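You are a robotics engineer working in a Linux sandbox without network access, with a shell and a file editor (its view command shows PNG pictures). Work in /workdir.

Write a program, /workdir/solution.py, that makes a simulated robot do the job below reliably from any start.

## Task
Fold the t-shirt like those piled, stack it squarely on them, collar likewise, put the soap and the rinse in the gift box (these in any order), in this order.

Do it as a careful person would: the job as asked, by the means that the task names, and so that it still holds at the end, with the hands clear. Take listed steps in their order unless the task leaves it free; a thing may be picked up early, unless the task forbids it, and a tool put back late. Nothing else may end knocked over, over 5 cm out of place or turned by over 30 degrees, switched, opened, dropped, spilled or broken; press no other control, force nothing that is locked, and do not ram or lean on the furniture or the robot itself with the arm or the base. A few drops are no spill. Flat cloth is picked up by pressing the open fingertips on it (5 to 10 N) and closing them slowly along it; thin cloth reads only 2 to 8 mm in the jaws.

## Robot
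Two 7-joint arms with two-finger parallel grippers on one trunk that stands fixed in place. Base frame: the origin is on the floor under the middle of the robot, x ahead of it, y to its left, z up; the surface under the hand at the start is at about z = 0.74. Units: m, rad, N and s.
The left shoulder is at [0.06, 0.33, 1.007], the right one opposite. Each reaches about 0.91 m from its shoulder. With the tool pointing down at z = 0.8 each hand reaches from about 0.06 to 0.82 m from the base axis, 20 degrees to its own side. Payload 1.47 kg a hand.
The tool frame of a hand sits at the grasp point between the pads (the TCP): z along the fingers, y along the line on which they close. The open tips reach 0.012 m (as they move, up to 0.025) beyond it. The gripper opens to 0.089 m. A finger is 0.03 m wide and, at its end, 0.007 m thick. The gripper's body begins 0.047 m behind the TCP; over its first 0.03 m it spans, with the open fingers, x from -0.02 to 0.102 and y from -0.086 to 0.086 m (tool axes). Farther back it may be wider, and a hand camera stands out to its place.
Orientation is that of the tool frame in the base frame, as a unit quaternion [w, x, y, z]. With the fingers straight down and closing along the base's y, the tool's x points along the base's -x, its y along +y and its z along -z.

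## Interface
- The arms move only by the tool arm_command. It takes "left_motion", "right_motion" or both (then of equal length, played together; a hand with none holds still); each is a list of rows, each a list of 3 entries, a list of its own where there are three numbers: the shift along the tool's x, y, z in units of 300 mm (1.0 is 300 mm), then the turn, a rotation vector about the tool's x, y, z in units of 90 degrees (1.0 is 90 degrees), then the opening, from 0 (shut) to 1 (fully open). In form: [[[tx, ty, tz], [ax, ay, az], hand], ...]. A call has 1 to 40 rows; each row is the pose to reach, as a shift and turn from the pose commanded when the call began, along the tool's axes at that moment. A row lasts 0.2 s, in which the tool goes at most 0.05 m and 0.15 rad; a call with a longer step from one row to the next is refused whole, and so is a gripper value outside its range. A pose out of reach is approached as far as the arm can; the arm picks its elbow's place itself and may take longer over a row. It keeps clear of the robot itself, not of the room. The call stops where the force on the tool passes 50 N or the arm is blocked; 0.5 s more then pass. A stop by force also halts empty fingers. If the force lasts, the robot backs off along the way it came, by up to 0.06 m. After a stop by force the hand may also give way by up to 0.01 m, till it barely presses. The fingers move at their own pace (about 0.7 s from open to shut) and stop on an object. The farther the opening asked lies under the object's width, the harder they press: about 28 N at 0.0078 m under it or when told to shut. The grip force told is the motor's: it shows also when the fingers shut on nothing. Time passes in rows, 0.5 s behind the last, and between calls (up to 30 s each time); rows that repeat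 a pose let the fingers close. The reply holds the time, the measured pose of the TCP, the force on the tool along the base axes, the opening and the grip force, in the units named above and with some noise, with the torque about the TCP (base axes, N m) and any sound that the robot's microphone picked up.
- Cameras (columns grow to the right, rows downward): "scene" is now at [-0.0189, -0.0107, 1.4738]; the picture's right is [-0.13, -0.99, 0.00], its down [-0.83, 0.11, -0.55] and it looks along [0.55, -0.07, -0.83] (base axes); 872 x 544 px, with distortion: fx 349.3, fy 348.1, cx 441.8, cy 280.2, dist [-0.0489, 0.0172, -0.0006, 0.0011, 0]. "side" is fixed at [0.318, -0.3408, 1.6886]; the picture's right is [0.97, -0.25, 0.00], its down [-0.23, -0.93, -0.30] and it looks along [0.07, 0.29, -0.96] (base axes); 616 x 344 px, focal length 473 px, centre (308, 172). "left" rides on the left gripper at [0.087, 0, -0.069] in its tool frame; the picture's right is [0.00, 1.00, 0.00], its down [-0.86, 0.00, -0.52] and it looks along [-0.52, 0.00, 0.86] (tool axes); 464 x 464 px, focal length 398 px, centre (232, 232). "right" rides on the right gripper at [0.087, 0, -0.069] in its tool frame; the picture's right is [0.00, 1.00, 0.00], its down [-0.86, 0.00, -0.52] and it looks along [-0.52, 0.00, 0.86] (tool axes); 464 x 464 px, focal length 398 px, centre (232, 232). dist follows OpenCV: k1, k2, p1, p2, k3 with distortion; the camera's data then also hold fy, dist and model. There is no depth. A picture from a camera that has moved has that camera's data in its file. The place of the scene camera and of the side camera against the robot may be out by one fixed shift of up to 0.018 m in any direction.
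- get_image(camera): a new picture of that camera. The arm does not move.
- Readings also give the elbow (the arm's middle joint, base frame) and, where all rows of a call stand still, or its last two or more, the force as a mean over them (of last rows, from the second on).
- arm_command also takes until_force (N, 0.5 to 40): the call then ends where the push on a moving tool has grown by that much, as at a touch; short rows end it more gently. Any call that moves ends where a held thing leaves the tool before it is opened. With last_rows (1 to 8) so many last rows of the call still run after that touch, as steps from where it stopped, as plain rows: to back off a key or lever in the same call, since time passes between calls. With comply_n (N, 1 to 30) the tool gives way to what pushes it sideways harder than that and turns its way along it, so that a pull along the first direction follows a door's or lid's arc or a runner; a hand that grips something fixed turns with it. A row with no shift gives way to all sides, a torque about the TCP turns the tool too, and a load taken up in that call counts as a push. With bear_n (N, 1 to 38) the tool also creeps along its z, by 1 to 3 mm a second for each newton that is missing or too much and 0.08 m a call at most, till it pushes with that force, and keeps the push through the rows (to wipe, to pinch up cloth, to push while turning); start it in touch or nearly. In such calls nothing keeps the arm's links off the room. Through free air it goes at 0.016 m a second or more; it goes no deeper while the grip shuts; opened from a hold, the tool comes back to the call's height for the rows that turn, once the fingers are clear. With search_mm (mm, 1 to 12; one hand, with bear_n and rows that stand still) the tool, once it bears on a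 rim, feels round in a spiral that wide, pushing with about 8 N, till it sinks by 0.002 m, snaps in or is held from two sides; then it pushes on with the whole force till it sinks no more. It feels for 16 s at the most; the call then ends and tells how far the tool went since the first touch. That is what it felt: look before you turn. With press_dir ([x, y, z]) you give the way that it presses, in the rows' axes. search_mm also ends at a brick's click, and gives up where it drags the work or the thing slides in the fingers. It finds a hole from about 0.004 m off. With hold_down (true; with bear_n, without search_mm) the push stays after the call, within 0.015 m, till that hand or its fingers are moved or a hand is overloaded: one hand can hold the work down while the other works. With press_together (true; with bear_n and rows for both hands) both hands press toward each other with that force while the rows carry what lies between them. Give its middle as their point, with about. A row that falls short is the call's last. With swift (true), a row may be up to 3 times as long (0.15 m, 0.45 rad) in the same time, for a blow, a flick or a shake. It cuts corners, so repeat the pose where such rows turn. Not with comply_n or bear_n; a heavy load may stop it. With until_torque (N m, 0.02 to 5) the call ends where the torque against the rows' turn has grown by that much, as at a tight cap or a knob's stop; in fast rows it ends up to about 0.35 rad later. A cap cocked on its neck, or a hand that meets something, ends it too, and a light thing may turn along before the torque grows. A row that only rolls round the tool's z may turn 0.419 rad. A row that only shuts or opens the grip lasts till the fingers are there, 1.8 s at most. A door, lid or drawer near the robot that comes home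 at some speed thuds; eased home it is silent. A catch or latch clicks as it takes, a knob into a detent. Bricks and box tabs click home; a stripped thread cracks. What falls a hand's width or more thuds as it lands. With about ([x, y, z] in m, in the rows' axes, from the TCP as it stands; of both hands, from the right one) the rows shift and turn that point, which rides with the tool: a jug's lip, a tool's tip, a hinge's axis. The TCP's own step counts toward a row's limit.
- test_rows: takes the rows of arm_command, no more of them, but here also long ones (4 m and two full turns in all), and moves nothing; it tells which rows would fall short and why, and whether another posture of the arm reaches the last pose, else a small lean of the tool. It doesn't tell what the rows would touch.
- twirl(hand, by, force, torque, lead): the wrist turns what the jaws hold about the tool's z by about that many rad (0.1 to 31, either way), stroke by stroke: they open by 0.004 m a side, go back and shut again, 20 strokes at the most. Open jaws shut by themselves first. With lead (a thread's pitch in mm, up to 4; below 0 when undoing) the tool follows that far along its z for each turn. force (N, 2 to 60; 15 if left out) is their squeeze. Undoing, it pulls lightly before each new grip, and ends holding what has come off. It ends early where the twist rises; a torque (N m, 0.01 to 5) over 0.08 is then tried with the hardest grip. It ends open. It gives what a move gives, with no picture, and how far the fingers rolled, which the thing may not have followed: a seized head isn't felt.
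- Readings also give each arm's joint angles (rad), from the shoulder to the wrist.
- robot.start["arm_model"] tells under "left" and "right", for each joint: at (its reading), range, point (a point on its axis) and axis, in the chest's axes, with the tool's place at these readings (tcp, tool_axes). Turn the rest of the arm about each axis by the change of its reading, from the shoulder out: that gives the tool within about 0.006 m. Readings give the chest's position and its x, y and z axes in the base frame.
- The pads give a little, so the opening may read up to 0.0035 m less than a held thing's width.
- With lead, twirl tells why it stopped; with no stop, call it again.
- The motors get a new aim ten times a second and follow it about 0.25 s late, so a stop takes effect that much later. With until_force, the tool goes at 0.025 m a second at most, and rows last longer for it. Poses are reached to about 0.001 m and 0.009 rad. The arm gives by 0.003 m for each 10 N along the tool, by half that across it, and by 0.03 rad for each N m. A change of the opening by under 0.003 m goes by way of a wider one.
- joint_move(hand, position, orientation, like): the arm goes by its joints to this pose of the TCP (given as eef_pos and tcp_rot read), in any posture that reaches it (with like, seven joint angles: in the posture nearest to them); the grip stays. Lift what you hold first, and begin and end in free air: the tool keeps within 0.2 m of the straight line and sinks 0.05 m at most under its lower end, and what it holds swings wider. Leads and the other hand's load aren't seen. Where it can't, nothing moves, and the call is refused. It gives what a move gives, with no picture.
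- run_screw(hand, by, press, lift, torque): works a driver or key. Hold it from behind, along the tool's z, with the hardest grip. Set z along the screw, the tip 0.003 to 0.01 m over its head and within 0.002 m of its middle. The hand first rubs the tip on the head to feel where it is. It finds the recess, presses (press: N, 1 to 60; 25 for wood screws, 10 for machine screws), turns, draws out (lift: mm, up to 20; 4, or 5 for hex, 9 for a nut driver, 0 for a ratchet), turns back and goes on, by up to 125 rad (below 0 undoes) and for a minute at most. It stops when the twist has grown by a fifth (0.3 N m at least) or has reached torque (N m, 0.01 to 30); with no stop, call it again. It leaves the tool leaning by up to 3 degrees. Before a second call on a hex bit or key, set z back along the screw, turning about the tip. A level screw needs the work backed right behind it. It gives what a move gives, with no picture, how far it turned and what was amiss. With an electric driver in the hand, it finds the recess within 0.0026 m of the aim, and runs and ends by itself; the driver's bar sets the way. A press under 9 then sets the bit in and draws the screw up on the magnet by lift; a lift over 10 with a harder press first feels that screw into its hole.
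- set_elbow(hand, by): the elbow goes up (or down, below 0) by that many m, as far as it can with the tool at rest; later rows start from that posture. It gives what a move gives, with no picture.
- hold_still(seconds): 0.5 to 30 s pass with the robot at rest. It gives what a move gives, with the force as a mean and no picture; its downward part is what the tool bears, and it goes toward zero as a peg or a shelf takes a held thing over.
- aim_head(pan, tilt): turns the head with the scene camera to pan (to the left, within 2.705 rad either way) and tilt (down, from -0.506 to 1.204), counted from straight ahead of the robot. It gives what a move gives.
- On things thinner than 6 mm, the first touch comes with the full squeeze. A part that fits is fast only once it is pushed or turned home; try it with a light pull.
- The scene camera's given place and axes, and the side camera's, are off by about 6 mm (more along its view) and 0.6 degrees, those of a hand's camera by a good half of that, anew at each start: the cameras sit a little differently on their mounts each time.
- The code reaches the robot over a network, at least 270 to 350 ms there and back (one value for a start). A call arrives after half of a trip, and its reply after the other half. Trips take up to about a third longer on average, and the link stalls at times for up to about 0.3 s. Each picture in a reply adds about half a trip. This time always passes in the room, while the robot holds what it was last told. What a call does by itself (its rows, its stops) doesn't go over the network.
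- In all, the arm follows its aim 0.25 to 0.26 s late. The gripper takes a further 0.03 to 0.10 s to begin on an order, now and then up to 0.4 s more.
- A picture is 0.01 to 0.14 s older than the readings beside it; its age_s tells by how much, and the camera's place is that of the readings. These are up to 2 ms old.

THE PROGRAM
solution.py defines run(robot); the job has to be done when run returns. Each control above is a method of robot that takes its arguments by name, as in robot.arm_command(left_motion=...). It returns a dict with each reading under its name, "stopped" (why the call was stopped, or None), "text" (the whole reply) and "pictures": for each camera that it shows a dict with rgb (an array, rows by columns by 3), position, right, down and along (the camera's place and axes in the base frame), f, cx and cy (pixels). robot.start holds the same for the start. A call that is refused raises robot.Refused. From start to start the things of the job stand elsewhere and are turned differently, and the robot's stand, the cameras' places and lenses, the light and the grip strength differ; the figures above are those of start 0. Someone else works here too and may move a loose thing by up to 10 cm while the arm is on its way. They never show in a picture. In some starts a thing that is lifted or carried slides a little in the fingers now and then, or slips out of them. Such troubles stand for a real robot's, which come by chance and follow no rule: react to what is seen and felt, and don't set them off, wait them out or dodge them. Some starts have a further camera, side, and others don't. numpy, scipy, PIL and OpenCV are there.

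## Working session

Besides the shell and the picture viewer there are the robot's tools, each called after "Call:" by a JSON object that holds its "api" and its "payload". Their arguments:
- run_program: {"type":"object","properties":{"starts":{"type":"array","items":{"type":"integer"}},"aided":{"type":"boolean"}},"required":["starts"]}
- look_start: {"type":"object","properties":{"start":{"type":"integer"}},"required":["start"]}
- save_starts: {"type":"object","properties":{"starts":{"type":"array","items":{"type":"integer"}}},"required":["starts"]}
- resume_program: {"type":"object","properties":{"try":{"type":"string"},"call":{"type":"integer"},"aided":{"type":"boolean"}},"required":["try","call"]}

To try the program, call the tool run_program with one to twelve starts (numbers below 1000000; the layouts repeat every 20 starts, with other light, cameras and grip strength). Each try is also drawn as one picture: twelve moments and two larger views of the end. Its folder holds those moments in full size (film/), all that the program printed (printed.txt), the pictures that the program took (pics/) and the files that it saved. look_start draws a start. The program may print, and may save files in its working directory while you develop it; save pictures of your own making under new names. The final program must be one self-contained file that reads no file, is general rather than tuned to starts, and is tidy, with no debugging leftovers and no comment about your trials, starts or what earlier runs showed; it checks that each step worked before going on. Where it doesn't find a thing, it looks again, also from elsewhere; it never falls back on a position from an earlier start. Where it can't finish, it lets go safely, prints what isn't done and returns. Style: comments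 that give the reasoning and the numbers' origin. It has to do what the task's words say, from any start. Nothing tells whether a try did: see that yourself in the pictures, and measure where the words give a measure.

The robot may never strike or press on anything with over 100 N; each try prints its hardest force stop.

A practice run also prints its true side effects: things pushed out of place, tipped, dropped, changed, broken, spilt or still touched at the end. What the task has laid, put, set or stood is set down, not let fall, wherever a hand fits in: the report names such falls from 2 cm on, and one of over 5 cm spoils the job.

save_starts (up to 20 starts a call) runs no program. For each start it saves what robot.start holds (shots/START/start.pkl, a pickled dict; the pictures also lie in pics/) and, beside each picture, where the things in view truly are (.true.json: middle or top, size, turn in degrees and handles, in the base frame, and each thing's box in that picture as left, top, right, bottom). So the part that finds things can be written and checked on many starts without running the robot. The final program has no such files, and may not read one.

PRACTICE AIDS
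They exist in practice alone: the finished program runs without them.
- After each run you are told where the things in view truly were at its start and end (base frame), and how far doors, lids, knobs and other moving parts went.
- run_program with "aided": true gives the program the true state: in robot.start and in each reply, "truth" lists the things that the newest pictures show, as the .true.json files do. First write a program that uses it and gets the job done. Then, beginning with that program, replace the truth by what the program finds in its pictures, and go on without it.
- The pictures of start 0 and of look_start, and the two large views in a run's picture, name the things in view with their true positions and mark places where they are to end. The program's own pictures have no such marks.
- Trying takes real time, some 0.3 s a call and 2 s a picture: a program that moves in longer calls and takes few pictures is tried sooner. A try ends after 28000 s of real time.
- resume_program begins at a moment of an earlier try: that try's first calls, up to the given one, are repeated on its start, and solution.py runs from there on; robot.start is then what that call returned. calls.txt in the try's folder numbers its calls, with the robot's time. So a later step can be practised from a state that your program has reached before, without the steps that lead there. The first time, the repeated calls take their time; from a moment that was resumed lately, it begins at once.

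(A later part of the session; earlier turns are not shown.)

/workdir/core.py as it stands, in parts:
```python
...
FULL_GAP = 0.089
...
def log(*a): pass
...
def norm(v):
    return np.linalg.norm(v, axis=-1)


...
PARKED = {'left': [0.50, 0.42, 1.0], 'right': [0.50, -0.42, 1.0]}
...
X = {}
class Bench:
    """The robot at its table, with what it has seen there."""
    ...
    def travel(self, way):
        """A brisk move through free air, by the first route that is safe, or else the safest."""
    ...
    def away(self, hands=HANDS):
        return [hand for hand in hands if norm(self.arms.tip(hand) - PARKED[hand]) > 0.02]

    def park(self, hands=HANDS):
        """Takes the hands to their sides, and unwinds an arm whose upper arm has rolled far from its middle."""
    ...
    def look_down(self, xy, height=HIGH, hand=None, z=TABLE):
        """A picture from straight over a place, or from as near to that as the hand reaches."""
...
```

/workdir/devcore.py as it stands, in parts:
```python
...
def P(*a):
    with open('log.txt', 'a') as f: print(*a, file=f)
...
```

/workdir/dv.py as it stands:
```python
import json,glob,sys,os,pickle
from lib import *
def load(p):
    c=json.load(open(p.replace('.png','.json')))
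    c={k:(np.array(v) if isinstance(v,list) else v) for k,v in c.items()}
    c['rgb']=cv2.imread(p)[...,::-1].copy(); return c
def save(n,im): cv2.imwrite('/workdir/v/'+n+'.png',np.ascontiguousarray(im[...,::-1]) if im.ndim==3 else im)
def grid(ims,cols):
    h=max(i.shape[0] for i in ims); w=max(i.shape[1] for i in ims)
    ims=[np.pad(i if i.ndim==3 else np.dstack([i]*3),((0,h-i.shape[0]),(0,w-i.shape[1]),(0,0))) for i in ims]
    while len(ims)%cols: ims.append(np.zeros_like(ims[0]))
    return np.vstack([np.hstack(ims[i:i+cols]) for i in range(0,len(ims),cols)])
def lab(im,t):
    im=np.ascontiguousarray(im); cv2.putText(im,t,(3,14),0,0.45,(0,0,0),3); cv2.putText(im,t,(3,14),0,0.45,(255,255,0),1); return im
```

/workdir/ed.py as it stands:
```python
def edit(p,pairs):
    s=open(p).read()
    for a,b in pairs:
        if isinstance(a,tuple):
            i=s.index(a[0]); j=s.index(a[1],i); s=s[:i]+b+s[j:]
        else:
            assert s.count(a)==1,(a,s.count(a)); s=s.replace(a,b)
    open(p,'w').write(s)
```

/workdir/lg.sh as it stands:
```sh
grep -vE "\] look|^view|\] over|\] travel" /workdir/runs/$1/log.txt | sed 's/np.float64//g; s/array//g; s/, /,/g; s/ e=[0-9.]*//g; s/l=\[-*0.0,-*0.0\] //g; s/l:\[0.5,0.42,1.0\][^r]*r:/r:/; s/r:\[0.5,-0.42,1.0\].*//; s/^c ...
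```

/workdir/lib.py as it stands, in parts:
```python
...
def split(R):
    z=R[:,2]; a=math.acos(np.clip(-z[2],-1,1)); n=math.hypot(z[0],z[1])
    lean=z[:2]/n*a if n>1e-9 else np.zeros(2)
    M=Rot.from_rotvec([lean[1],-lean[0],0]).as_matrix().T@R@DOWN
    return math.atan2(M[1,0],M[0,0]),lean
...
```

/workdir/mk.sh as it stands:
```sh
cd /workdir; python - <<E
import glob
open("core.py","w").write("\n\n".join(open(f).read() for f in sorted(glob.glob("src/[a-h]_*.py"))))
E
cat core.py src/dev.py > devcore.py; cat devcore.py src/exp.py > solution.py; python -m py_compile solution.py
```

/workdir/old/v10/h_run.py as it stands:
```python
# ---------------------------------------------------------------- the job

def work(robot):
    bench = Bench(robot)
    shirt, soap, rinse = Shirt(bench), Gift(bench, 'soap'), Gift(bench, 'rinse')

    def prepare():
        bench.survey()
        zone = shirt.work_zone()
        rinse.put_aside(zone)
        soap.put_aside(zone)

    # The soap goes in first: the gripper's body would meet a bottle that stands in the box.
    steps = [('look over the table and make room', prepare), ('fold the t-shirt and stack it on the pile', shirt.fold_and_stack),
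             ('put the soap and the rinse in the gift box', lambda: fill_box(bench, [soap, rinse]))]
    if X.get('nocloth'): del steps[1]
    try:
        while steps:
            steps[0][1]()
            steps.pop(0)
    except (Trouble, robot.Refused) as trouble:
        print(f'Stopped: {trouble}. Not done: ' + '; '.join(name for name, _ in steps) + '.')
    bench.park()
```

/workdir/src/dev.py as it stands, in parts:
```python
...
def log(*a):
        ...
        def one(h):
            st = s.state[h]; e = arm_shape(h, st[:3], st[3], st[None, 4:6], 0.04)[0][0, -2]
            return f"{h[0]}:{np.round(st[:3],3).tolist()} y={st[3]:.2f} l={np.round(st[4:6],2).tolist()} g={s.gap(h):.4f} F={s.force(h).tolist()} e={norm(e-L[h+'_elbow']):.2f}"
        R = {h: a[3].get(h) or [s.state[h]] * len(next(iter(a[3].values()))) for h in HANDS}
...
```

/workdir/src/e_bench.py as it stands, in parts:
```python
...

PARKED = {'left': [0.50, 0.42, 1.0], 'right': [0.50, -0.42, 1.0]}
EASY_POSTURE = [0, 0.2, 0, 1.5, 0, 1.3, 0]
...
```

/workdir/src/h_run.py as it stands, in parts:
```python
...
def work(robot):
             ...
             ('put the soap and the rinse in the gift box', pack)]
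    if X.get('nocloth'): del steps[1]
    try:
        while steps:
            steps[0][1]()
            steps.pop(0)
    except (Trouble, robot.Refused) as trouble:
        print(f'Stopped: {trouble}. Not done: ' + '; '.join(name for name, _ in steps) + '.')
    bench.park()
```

```bash
cd /workdir; grep -n -E "^ *[0-9]+.*(33[89]|34[0-4])\.[0-9]" runs/016_start422/calls.txt | cut -c1-120 | head; grep -n -E "(58[6-9])\.[0-9]" runs/013_start390/calls.txt | cut -c1-120 | head -5
python - <<'E'
from ed import edit
edit('src/dev.py',[("e={norm(e-L[h+'_elbow']):.2f}\"","e={norm(e-L[h+'_elbow']):.2f} E={L[h+'_elbow'][1]:.2f},{L[h+'_joint angles'][0]:.1f},{L[h+'_joint angles'][1]:.1f},{L[h+'_joint angles'][2]:.1f}\"")])
edit('src/e_bench.py',[("PARKED = {'left': [0.50, 0.42, 1.0], 'right': [0.50, -0.42, 1.0]}","PARKED = {'left': [0.66, 0.42, 1.0], 'right': [0.66, -0.42, 1.0]}")])
E
sed -i 's/s\/ e=\[0-9.\]\*\/\/g;/s\/ e=[0-9.]*\/\/g; s\/ E=[-0-9.,]*\/\/g;/; s/l:\\\[0.5,0.42/l:\\[0.66,0.42/; s/r:\\\[0.5,-0.42/r:\\[0.66,-0.42/' lg.sh; cat lg.sh
```

```text
148:148 338.7 s arm_command
149:149 341.6 s arm_command
150:150 341.9 s get_image
151:151 344.8 s arm_command
236:236 586.3 s arm_command
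237:237 587.9 s arm_command
grep -vE "\] look|^view|\] over|\] travel" /workdir/runs/$1/log.txt | sed 's/np.float64//g; s/array//g; s/, /,/g; s/ e=[0-9.]*//g; s/ E=[-0-9.,]*//g; s/l=\[-*0.0,-*0.0\] //g; s/l:\[0.66,0.42,1.0\][^r]*r:/r:/; s/r:\[0.66,-0.42,1.0\].*//; s/^c=[0-9.-]*\[ *[0-9]*s /[/' | grep -v "^   >" | cut -c1-${2:-200}
```

```bash
cd /workdir; cat > src/exp.py <<'E'
def run(robot):
    b = Bench(robot); a = b.arms
    def el(tag):
        L = a.reply
        P(tag, L['left_elbow'], L['left_joint angles'], [l for l in L['text'].split('\n') if 'leant' in l])
    el('start')
    s0 = a.state['left'].copy()
    b.travel({h: dict(p=PARKED[h], yaw=math.pi, lean=(0, 0), gap=FULL_GAP) for h in b.away()}); el('parked')
    b.park(); el('unwound')
    for i in range(3):
        b.travel({'left': dict(p=s0[:3], yaw=s0[3], lean=s0[4:6])}); el('there')
        b.park(); el('back')
E
sh mk.sh
```

```text
(no output)
```

Call:
{"api": "resume_program", "payload": {"try": "016_start422", "call": 149, "aided": true}}

```text
start 422: the program ran to its end; ended at 369 s after 8 calls; force stops 0; side effects: none; picture: runs/020_start422/film.png
truly, at the start (base frame, m): tie-dyed t-shirt middle [0.555, -0.084, 0.772], its own corners (two of the hem, then the upper outer ends) [[0.634, -0.08, 0.741], [0.562, -0.088, 0.741], [0.506, 0.014, 0.741], [0.61, -0.161, 0.741]], the middle of its top edge [0.471, -0.062, 0.745], 21% lying open; soap middle [0.631, -0.292, 0.758], turned 132.0 degrees; gift box top [0.43, -0.394, 0.753], turned -89.0 degrees; rinse middle [0.665, -0.432, 0.785], turned -140.0 degrees; folded stock shirt middle [0.525, 0.205, 0.801], turned -87.0 degrees; folded stock shirt middle [0.524, 0.199, 0.78], turned -86.0 degrees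; gift box middle [0.43, -0.394, 0.766], turned -89.0 degrees; folded stock shirt middle [0.536, 0.206, 0.759], turned -89.0 degrees; market board middle [0.529, 0.204, 0.744], turned -87.0 degrees; gift board middle [0.5, -0.392, 0.744], turned -89.0 degrees
truly, at the end (base frame, m): tie-dyed t-shirt middle [0.671, -0.246, 0.76], its own corners (two of the hem, then the upper outer ends) [[0.773, -0.304, 0.756], [0.655, -0.151, 0.743], [0.595, -0.188, 0.747], [0.714, -0.246, 0.761]], the middle of its top edge [0.786, -0.301, 0.744], 22% lying open; soap middle [0.432, -0.582, 0.752], turned 130.0 degrees; gift box top [0.431, -0.452, 0.753], turned -89.0 degrees; rinse middle [0.665, -0.432, 0.785], turned -140.0 degrees; bandana middle [0.686, -0.56, 0.765], its own corners [[0.665, -0.58, 0.741], [0.592, -0.507, 0.747], [0.672, -0.609, 0.765], [0.808, -0.566, 0.741]], 17% lying open; gift board middle [0.5, -0.392, 0.744], turned -89.0 degrees; folded stock shirt middle [0.525, 0.205, 0.801], turned -87.0 degrees; gift box middle [0.431, -0.452, 0.766], turned -89.0 degrees; folded stock shirt middle [0.524, 0.199, 0.78], turned -86.0 degrees; folded stock shirt middle [0.536, 0.206, 0.759], turned -89.0 degrees; market board middle [0.529, 0.204, 0.744], turned -87.0 degrees
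```

```bash
cd /workdir; d=$(ls -d runs/* | tail -1); echo $d; grep -v -E "^c=|^   >" $d/log.txt | cut -c1-150
```

```text
runs/fake
view 0 [ 0.462 -0.031]
fit Pose([0.5277, -0.127],287.3,1,misfit 0.835) 0.03044
hem guesses [(Pose([0.3155, -0.1737],223.6,-1,misfit 0.542), 0.22)]
tips ((array([ 0.524, -0.137]), array([-0.447,  0.895]), 0.3591029644012451), (array([0.406, 0.079]), array([-0.155, -0.988]), 0.3797729015350342))
lay plan [np.float64(0.36), np.float64(0.32), np.float64(0.51), np.float64(0.4)] ('right', 'left') 0
view 1 [ 0.43 -0.  ]
fit Pose([0.4421, 0.1564],94.3,1,misfit 0.497) 0.081216
hem guesses [(Pose([0.4444, 0.1596],93.3,1,misfit 0.083), 0.22), (Pose([0.4444, 0.1596],93.3,1,misfit 0.083), 0.42)]
hem [(array([ 0.302, -0.11 ]), array([1.   , 0.021]), array([-0.021,  1.   ])), (array([ 0.618, -0.09 ]), array([-0.995, -0.098]), array([-0.098,  0.9
lay plan [np.float64(1.49), np.float64(15.47), np.float64(15.42), np.float64(15.68), np.float64(15.43)] ('left', 'right') -1.8707963267948966
view 2 [0.431 0.024]
fit Pose([0.5524, 0.0186],1.6,1,misfit 0.049) 0.145124
flat Pose([0.5524, 0.0186],1.6,1,misfit 0.049) 
   u: {-0.24: [-147.0, 156.0], -0.18: [-161.0, 162.0], -0.12: [-163.0, 165.0], -0.06: [-166.0, 165.0], 0: [-194.0, 209.0], 0.06: [-192.0, 228.0], 0.11
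   v: {-0.14: [-268.0, 136.0], -0.07: [-266.0, 168.0], 0: [-266.0, 161.0], 0.07: [-266.0, 165.0], 0.14: [-272.0, 137.0]}
fold plan 0.1 ('right', 'left') [array([0.307, 0.159]), array([0.567, 0.21 ])] [array([0.309, 0.074]), array([0.572, 0.037])]
view 3 [0.504 0.002]
side Pose([0.5524, 0.0186],1.6,1,misfit 0.049) 
   u: {-0.24: [-90.0, 144.0], -0.18: [-91.0, 148.0], -0.12: [-91.0, 151.0], -0.06: [-92.0, 151.0], 0: [-90.0, 203.0], 0.06: [-90.0, 224.0], 0.11: [-91
   v: {-0.14: [-272.0, 160.0], -0.07: [-273.0, 173.0], 0: [-271.0, 163.0], 0.07: [-271.0, 160.0], 0.14: [-275.0, 132.0]}
shifted Pose([0.549, 0.0296],2.3,1,misfit 0.063)
fold plan 0.11 ('left', 'right') [array([ 0.304, -0.132]), array([ 0.606, -0.204])] [array([ 0.301, -0.059]), array([0.596, 0.038])]
view 4 [ 0.502 -0.046]
side Pose([0.549, 0.0296],2.3,1,misfit 0.063) 
   u: {-0.24: [-68.0, 95.0], -0.18: [-72.0, 94.0], -0.12: [-75.0, 92.0], -0.06: [-79.0, 89.0], 0: [-81.0, 83.0], 0.06: [-83.0, 80.0], 0.11: [-85.0, 78
   v: {-0.14: [-96.0, 160.0], -0.07: [-273.0, 171.0], 0: [-271.0, 160.0], 0.07: [-269.0, 162.0], 0.14: [-269.0, -27.0]}
fold plan 0.47 ('left', 'right') [array([0.717, 0.107]), array([ 0.716, -0.03 ])] [array([0.273, 0.075]), array([ 0.286, -0.06 ])]
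view 5 [0.419 0.024]
half Pose([0.549, 0.0296],2.3,1,misfit 0.063) 
   u: {-0.24: [-87.0, 94.0], -0.18: [-84.0, 96.0], -0.12: [-82.0, 96.0], -0.06: [-74.0, 97.0], 0: [-71.0, 69.0], 0.06: [-71.0, 69.0], 0.11: [-71.0, 69
   v: {-0.14: [-269.0, -119.0], -0.07: [-280.0, -51.0], 0: [-272.0, -56.0], 0.07: [-281.0, -60.0], 0.14: [-256.0, -64.0]}
packet Block([0.3784, 0.0157],179.2,[0.23, 0.179],0.758) Pose([0.4372, 0.0205],182.9,-1,misfit 0.059) stray 0.0018233371832073048
carry plan 0.06 ('left',)
view 6 [0.437 0.366]
stacked Pose([0.3707, 0.3814],332.4,-1,misfit 0.102) Block([0.4239, 0.3558],328.7,[0.23, 0.179],0.830) off [-0.008 -0.015] -6.284943757615905 stray 0.
view 7 [ 0.462 -0.031]
box stays 0 nan
box stays 1946 1.0
```

```bash
cd /workdir; grep -v -E "^c=|^   >" runs/020_start422/log.txt | cut -c1-150; grep -n PARKED src/e_bench.py | head -2
```

```text
start [0.0881, 0.1552, 1.247] [-1.45, -0.548, 1.951, 1.119, 0.187, 1.293, 0.684] []
parked [0.2608, 0.2741, 1.2194] [-2.655, -0.679, 2.121, 1.213, 0.565, 1.532, -0.443] []
unwound [0.2391, 0.3598, 1.2431] [-0.154, 0.478, 0.007, 1.232, -0.005, 1.431, -0.143] []
there [0.1604, 0.2261, 1.268] [0.642, 0.34, 0.452, 1.115, -0.628, 1.391, 1.063] []
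back [0.238, 0.3592, 1.2446] [-0.154, 0.471, 0.002, 1.248, 0.002, 1.421, -0.157] []
there [0.1602, 0.2248, 1.2651] [0.642, 0.344, 0.449, 1.112, -0.628, 1.389, 1.052] []
back [0.2362, 0.3562, 1.2449] [-0.15, 0.469, 0.005, 1.244, 0.0, 1.424, -0.15] []
there [0.1621, 0.2258, 1.2675] [0.649, 0.337, 0.445, 1.124, -0.625, 1.379, 1.059] []
back [0.2386, 0.3574, 1.2447] [-0.143, 0.473, -0.003, 1.241, 0.002, 1.424, -0.152] []
3:PARKED = {'left': [0.66, 0.42, 1.0], 'right': [0.66, -0.42, 1.0]}
57:        return [hand for hand in hands if norm(self.arms.tip(hand) - PARKED[hand]) > 0.02]
```

```bash
cd /workdir; for s in 420 425 426 428 430 432; do grep -hE "^(packet|stacked|carry plan)" runs/016_start$s/log.txt | sed "s/^/$s /" | cut -c1-190; done; python - <<'E'
from dv import *
ims=[]
for s in (420,425,426,428,430,432):
    L=open(f'runs/016_start{s}/log.txt').read().split('\n'); v=None; pk=[]; st=None
    for l in L:
        if l.startswith('view'): v=int(l.split()[1])
        if l.startswith('packet'): pk.append(v)
        if l.startswith('stacked'): st=v
    for k in (pk[0],pk[-1],st):
        im=cv2.imread(f'runs/016_start{s}/view{k:02d}.png')[85:-85,85:-85,::-1]
        ims.append(lab(cv2.resize(im,(300,300),interpolation=cv2.INTER_CUBIC),f'{s}:{k}'))
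save('a',grid(ims,6))
E
```

```text
420 packet Block([0.6399, -0.0076],352.4,[0.221, 0.198],0.758) Pose([0.5868, 0.0065],352.2,-1,misfit 0.167) stray 0.004295582851383928
420 packet Block([0.655, -0.0011],354.0,[0.239, 0.174],0.758) Pose([0.5947, 0.008],353.8,-1,misfit 0.124) stray 0.004544574814050642
420 carry plan 4.17 ('left', 'right') (0.03, 0, 0)
420 stacked Pose([0.3754, 0.4185],337.3,-1,misfit 0.070) Block([0.4307, 0.3926],337.6,[0.239, 0.174],0.833) off [0.011 0.   ] -0.2693625775211547 stray 0.00635941789397769
425 packet Block([0.6561, 0.1063],1.3,[0.218, 0.18],0.758) Pose([0.6018, 0.1038],2.6,-1,misfit 0.060) stray 0.003776488162474681
425 packet Block([0.6527, 0.1113],9.3,[0.218, 0.2],0.758) Pose([0.6077, 0.0969],10.6,-1,misfit 0.119) stray 0.009594134441177168
425 carry plan 5.86 ('left', 'right') (0.03, 0, 0)
426 packet Block([0.6573, 0.0293],4.6,[0.229, 0.175],0.758) Pose([0.5987, 0.0229],5.8,-1,misfit 0.058) stray 0.004687270335268334
426 packet Block([0.6397, 0.0433],6.8,[0.232, 0.202],0.758) Pose([0.5831, 0.0178],8.8,-1,misfit 0.228) stray 0.019810351305661195
426 carry plan 4.25 ('left', 'right') (0.03, 0, 0)
426 stacked Pose([0.369, 0.4113],346.9,-1,misfit 0.162) Block([0.431, 0.4139],344.9,[0.232, 0.202],0.825) off [0.01 0.  ] 1.8423441118798976 stray 0.008970622753555077
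428 packet Block([0.6384, -0.0336],5.1,[0.211, 0.185],0.758) Pose([0.5813, -0.0417],5.2,-1,misfit 0.113) stray 0.003985551637047474
428 packet Block([0.6627, -0.0469],350.6,[0.222, 0.2],0.758) Pose([0.6055, -0.0313],349.3,-1,misfit 0.066) stray 0.00673198374724597
428 carry plan 3.92 ('left', 'right') (0.03, 0, 0)
428 stacked Pose([0.3844, 0.3931],334.7,-1,misfit 0.074) Block([0.4359, 0.3635],336.0,[0.222, 0.2],0.825) off [ 0.005 -0.005] -0.5177876507388374 stray 0.005754785553594405
430 packet Block([0.6622, -0.1209],349.0,[0.239, 0.194],0.758) Pose([0.6034, -0.0991],346.9,-1,misfit 0.138) stray 0.024455055646184012
430 packet Block([0.6668, -0.1042],342.8,[0.231, 0.182],0.758) Pose([0.6177, -0.0853],341.1,-1,misfit 0.128) stray 0.02123514502941841
430 carry plan 1.85 ('left', 'right') (0.03, 0, 0)
430 stacked Pose([0.3648, 0.2717],10.1,-1,misfit 0.079) Block([0.4168, 0.2789],11.8,[0.231, 0.182],0.828) off [0.003 0.001] 1.2010131617122872 stray 0.008471170539487899
432 packet Block([0.6594, 0.0091],1.0,[0.223, 0.169],0.758) Pose([0.603, 0.0073],2.0,-1,misfit 0.068) stray 0.00516409664732094
432 packet Block([0.6542, 0.0256],2.7,[0.218, 0.173],0.758) Pose([0.595, 0.0221],2.7,-1,misfit 0.065) stray 0.00705156044675305
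432 carry plan 4.53 ('left', 'right') (0.03, 0, 0)
432 stacked Pose([0.3615, 0.3926],-5.1,-1,misfit 0.064) Block([0.4206, 0.388],-5.1,[0.218, 0.173],0.823) off [ 0.005 -0.006] -1.3574160003169902 stray 0.007475534737928766Traceback (most recent call last):
  File "<stdin>", line 10, in <module>
TypeError: unsupported format string passed to NoneType.__format__
```

View /workdir/v/a.png

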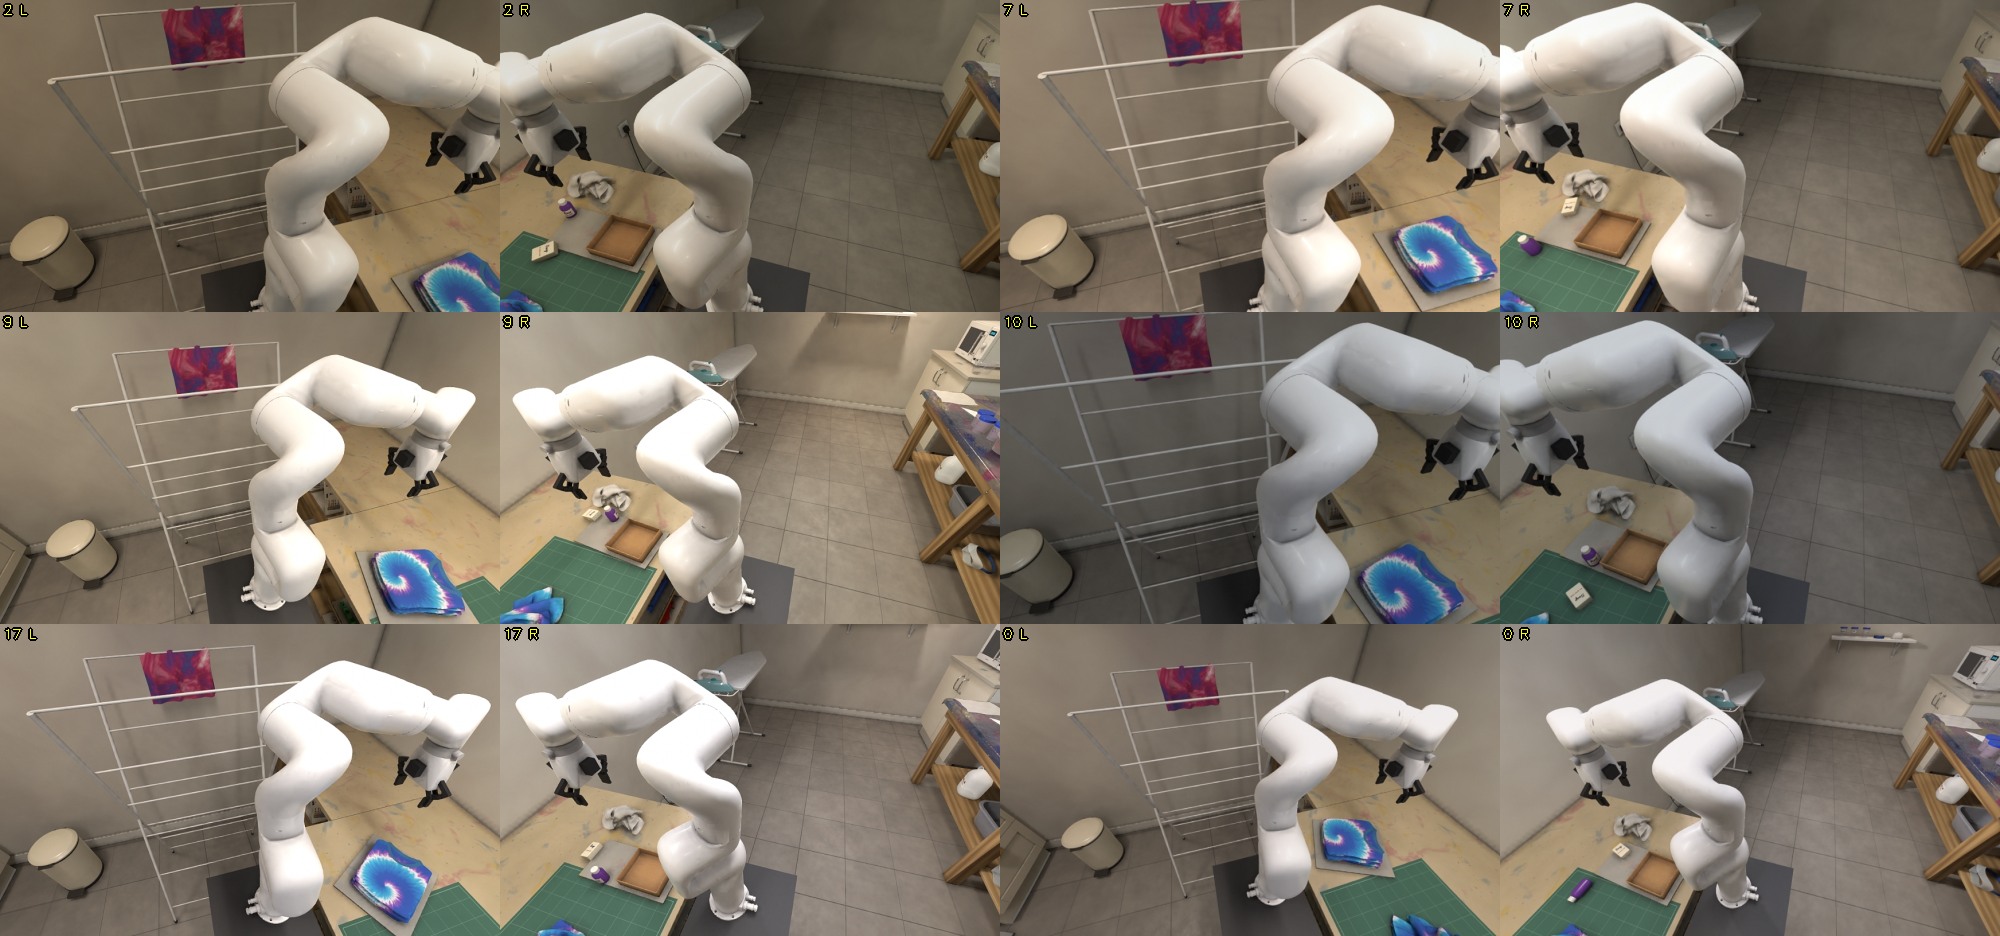

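```bash
cd /workdir; cat > packs.py <<'E'
import sys
from dv import *
ims=[]
for d in sorted(glob.glob(f'runs/{sys.argv[1]}')):
    L=open(d+'/log.txt').read().split('\n'); v=None; pk=None; st=None
    for l in L:
        if l.startswith('view'): v=int(l.split()[1])
        if l.startswith('packet'): pk=v
        if l.startswith('stacked'): st=v
    if st is None: continue
    for k in (pk,st):
        im=cv2.imread(f'{d}/view{k:02d}.png')[85:-85,85:-85,::-1]
        ims.append(lab(cv2.resize(im,(250,250),interpolation=cv2.INTER_CUBIC),f'{d[-3:]}:{k}'))
save('a',grid(ims,6))
E
python packs.py '016_*'
```

```text
(no output)
```

View /workdir/v/a.png

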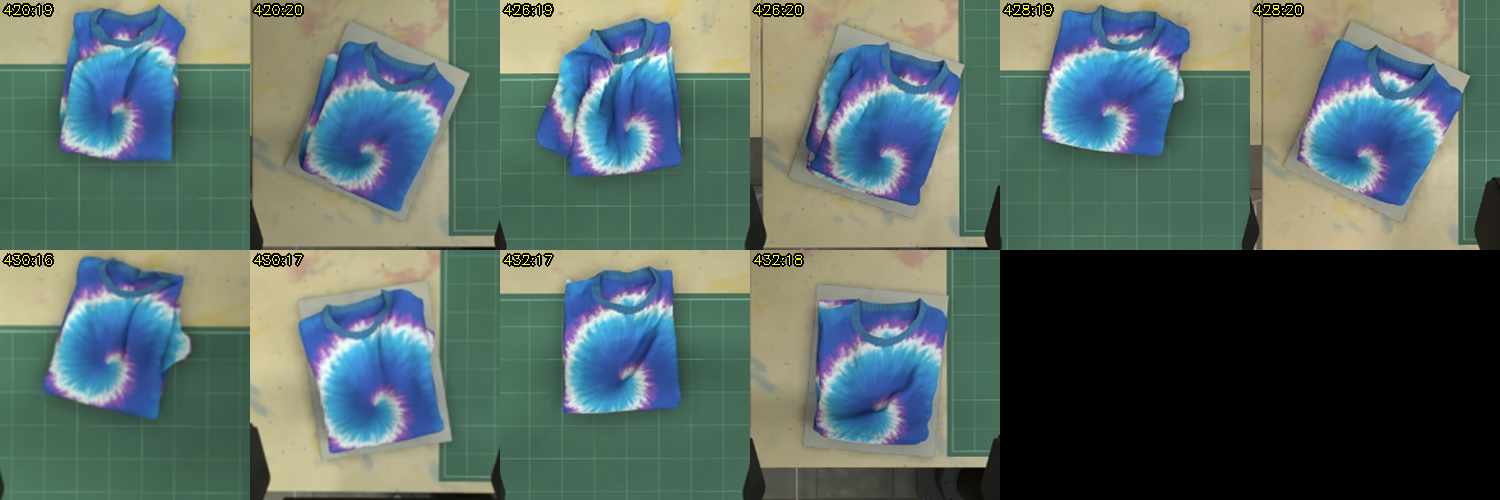

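```bash
cd /workdir; cp -r src old/v13; python - <<'E'
from ed import edit
edit('src/h_run.py',[("""    bench.park()
""","""    try:
        bench.park()
    except (Trouble, robot.Refused) as trouble:
        print(f'The hands are not parked: {trouble}.')
    return bench
""")])
E
cat > src/exp.py <<'E'
def run(robot):
    X.update(limit=3000)
    b = work(robot)
    if 'pile' in b.things:
        b.look_down(b.things['pile'].centre, 0.45)
        for t in robot.get_image(camera='left').get('truth', []):
            if 'shirt' in t['name']: P('truth', t)
        b.park()
E
sh mk.sh
```

```text
(no output)
```

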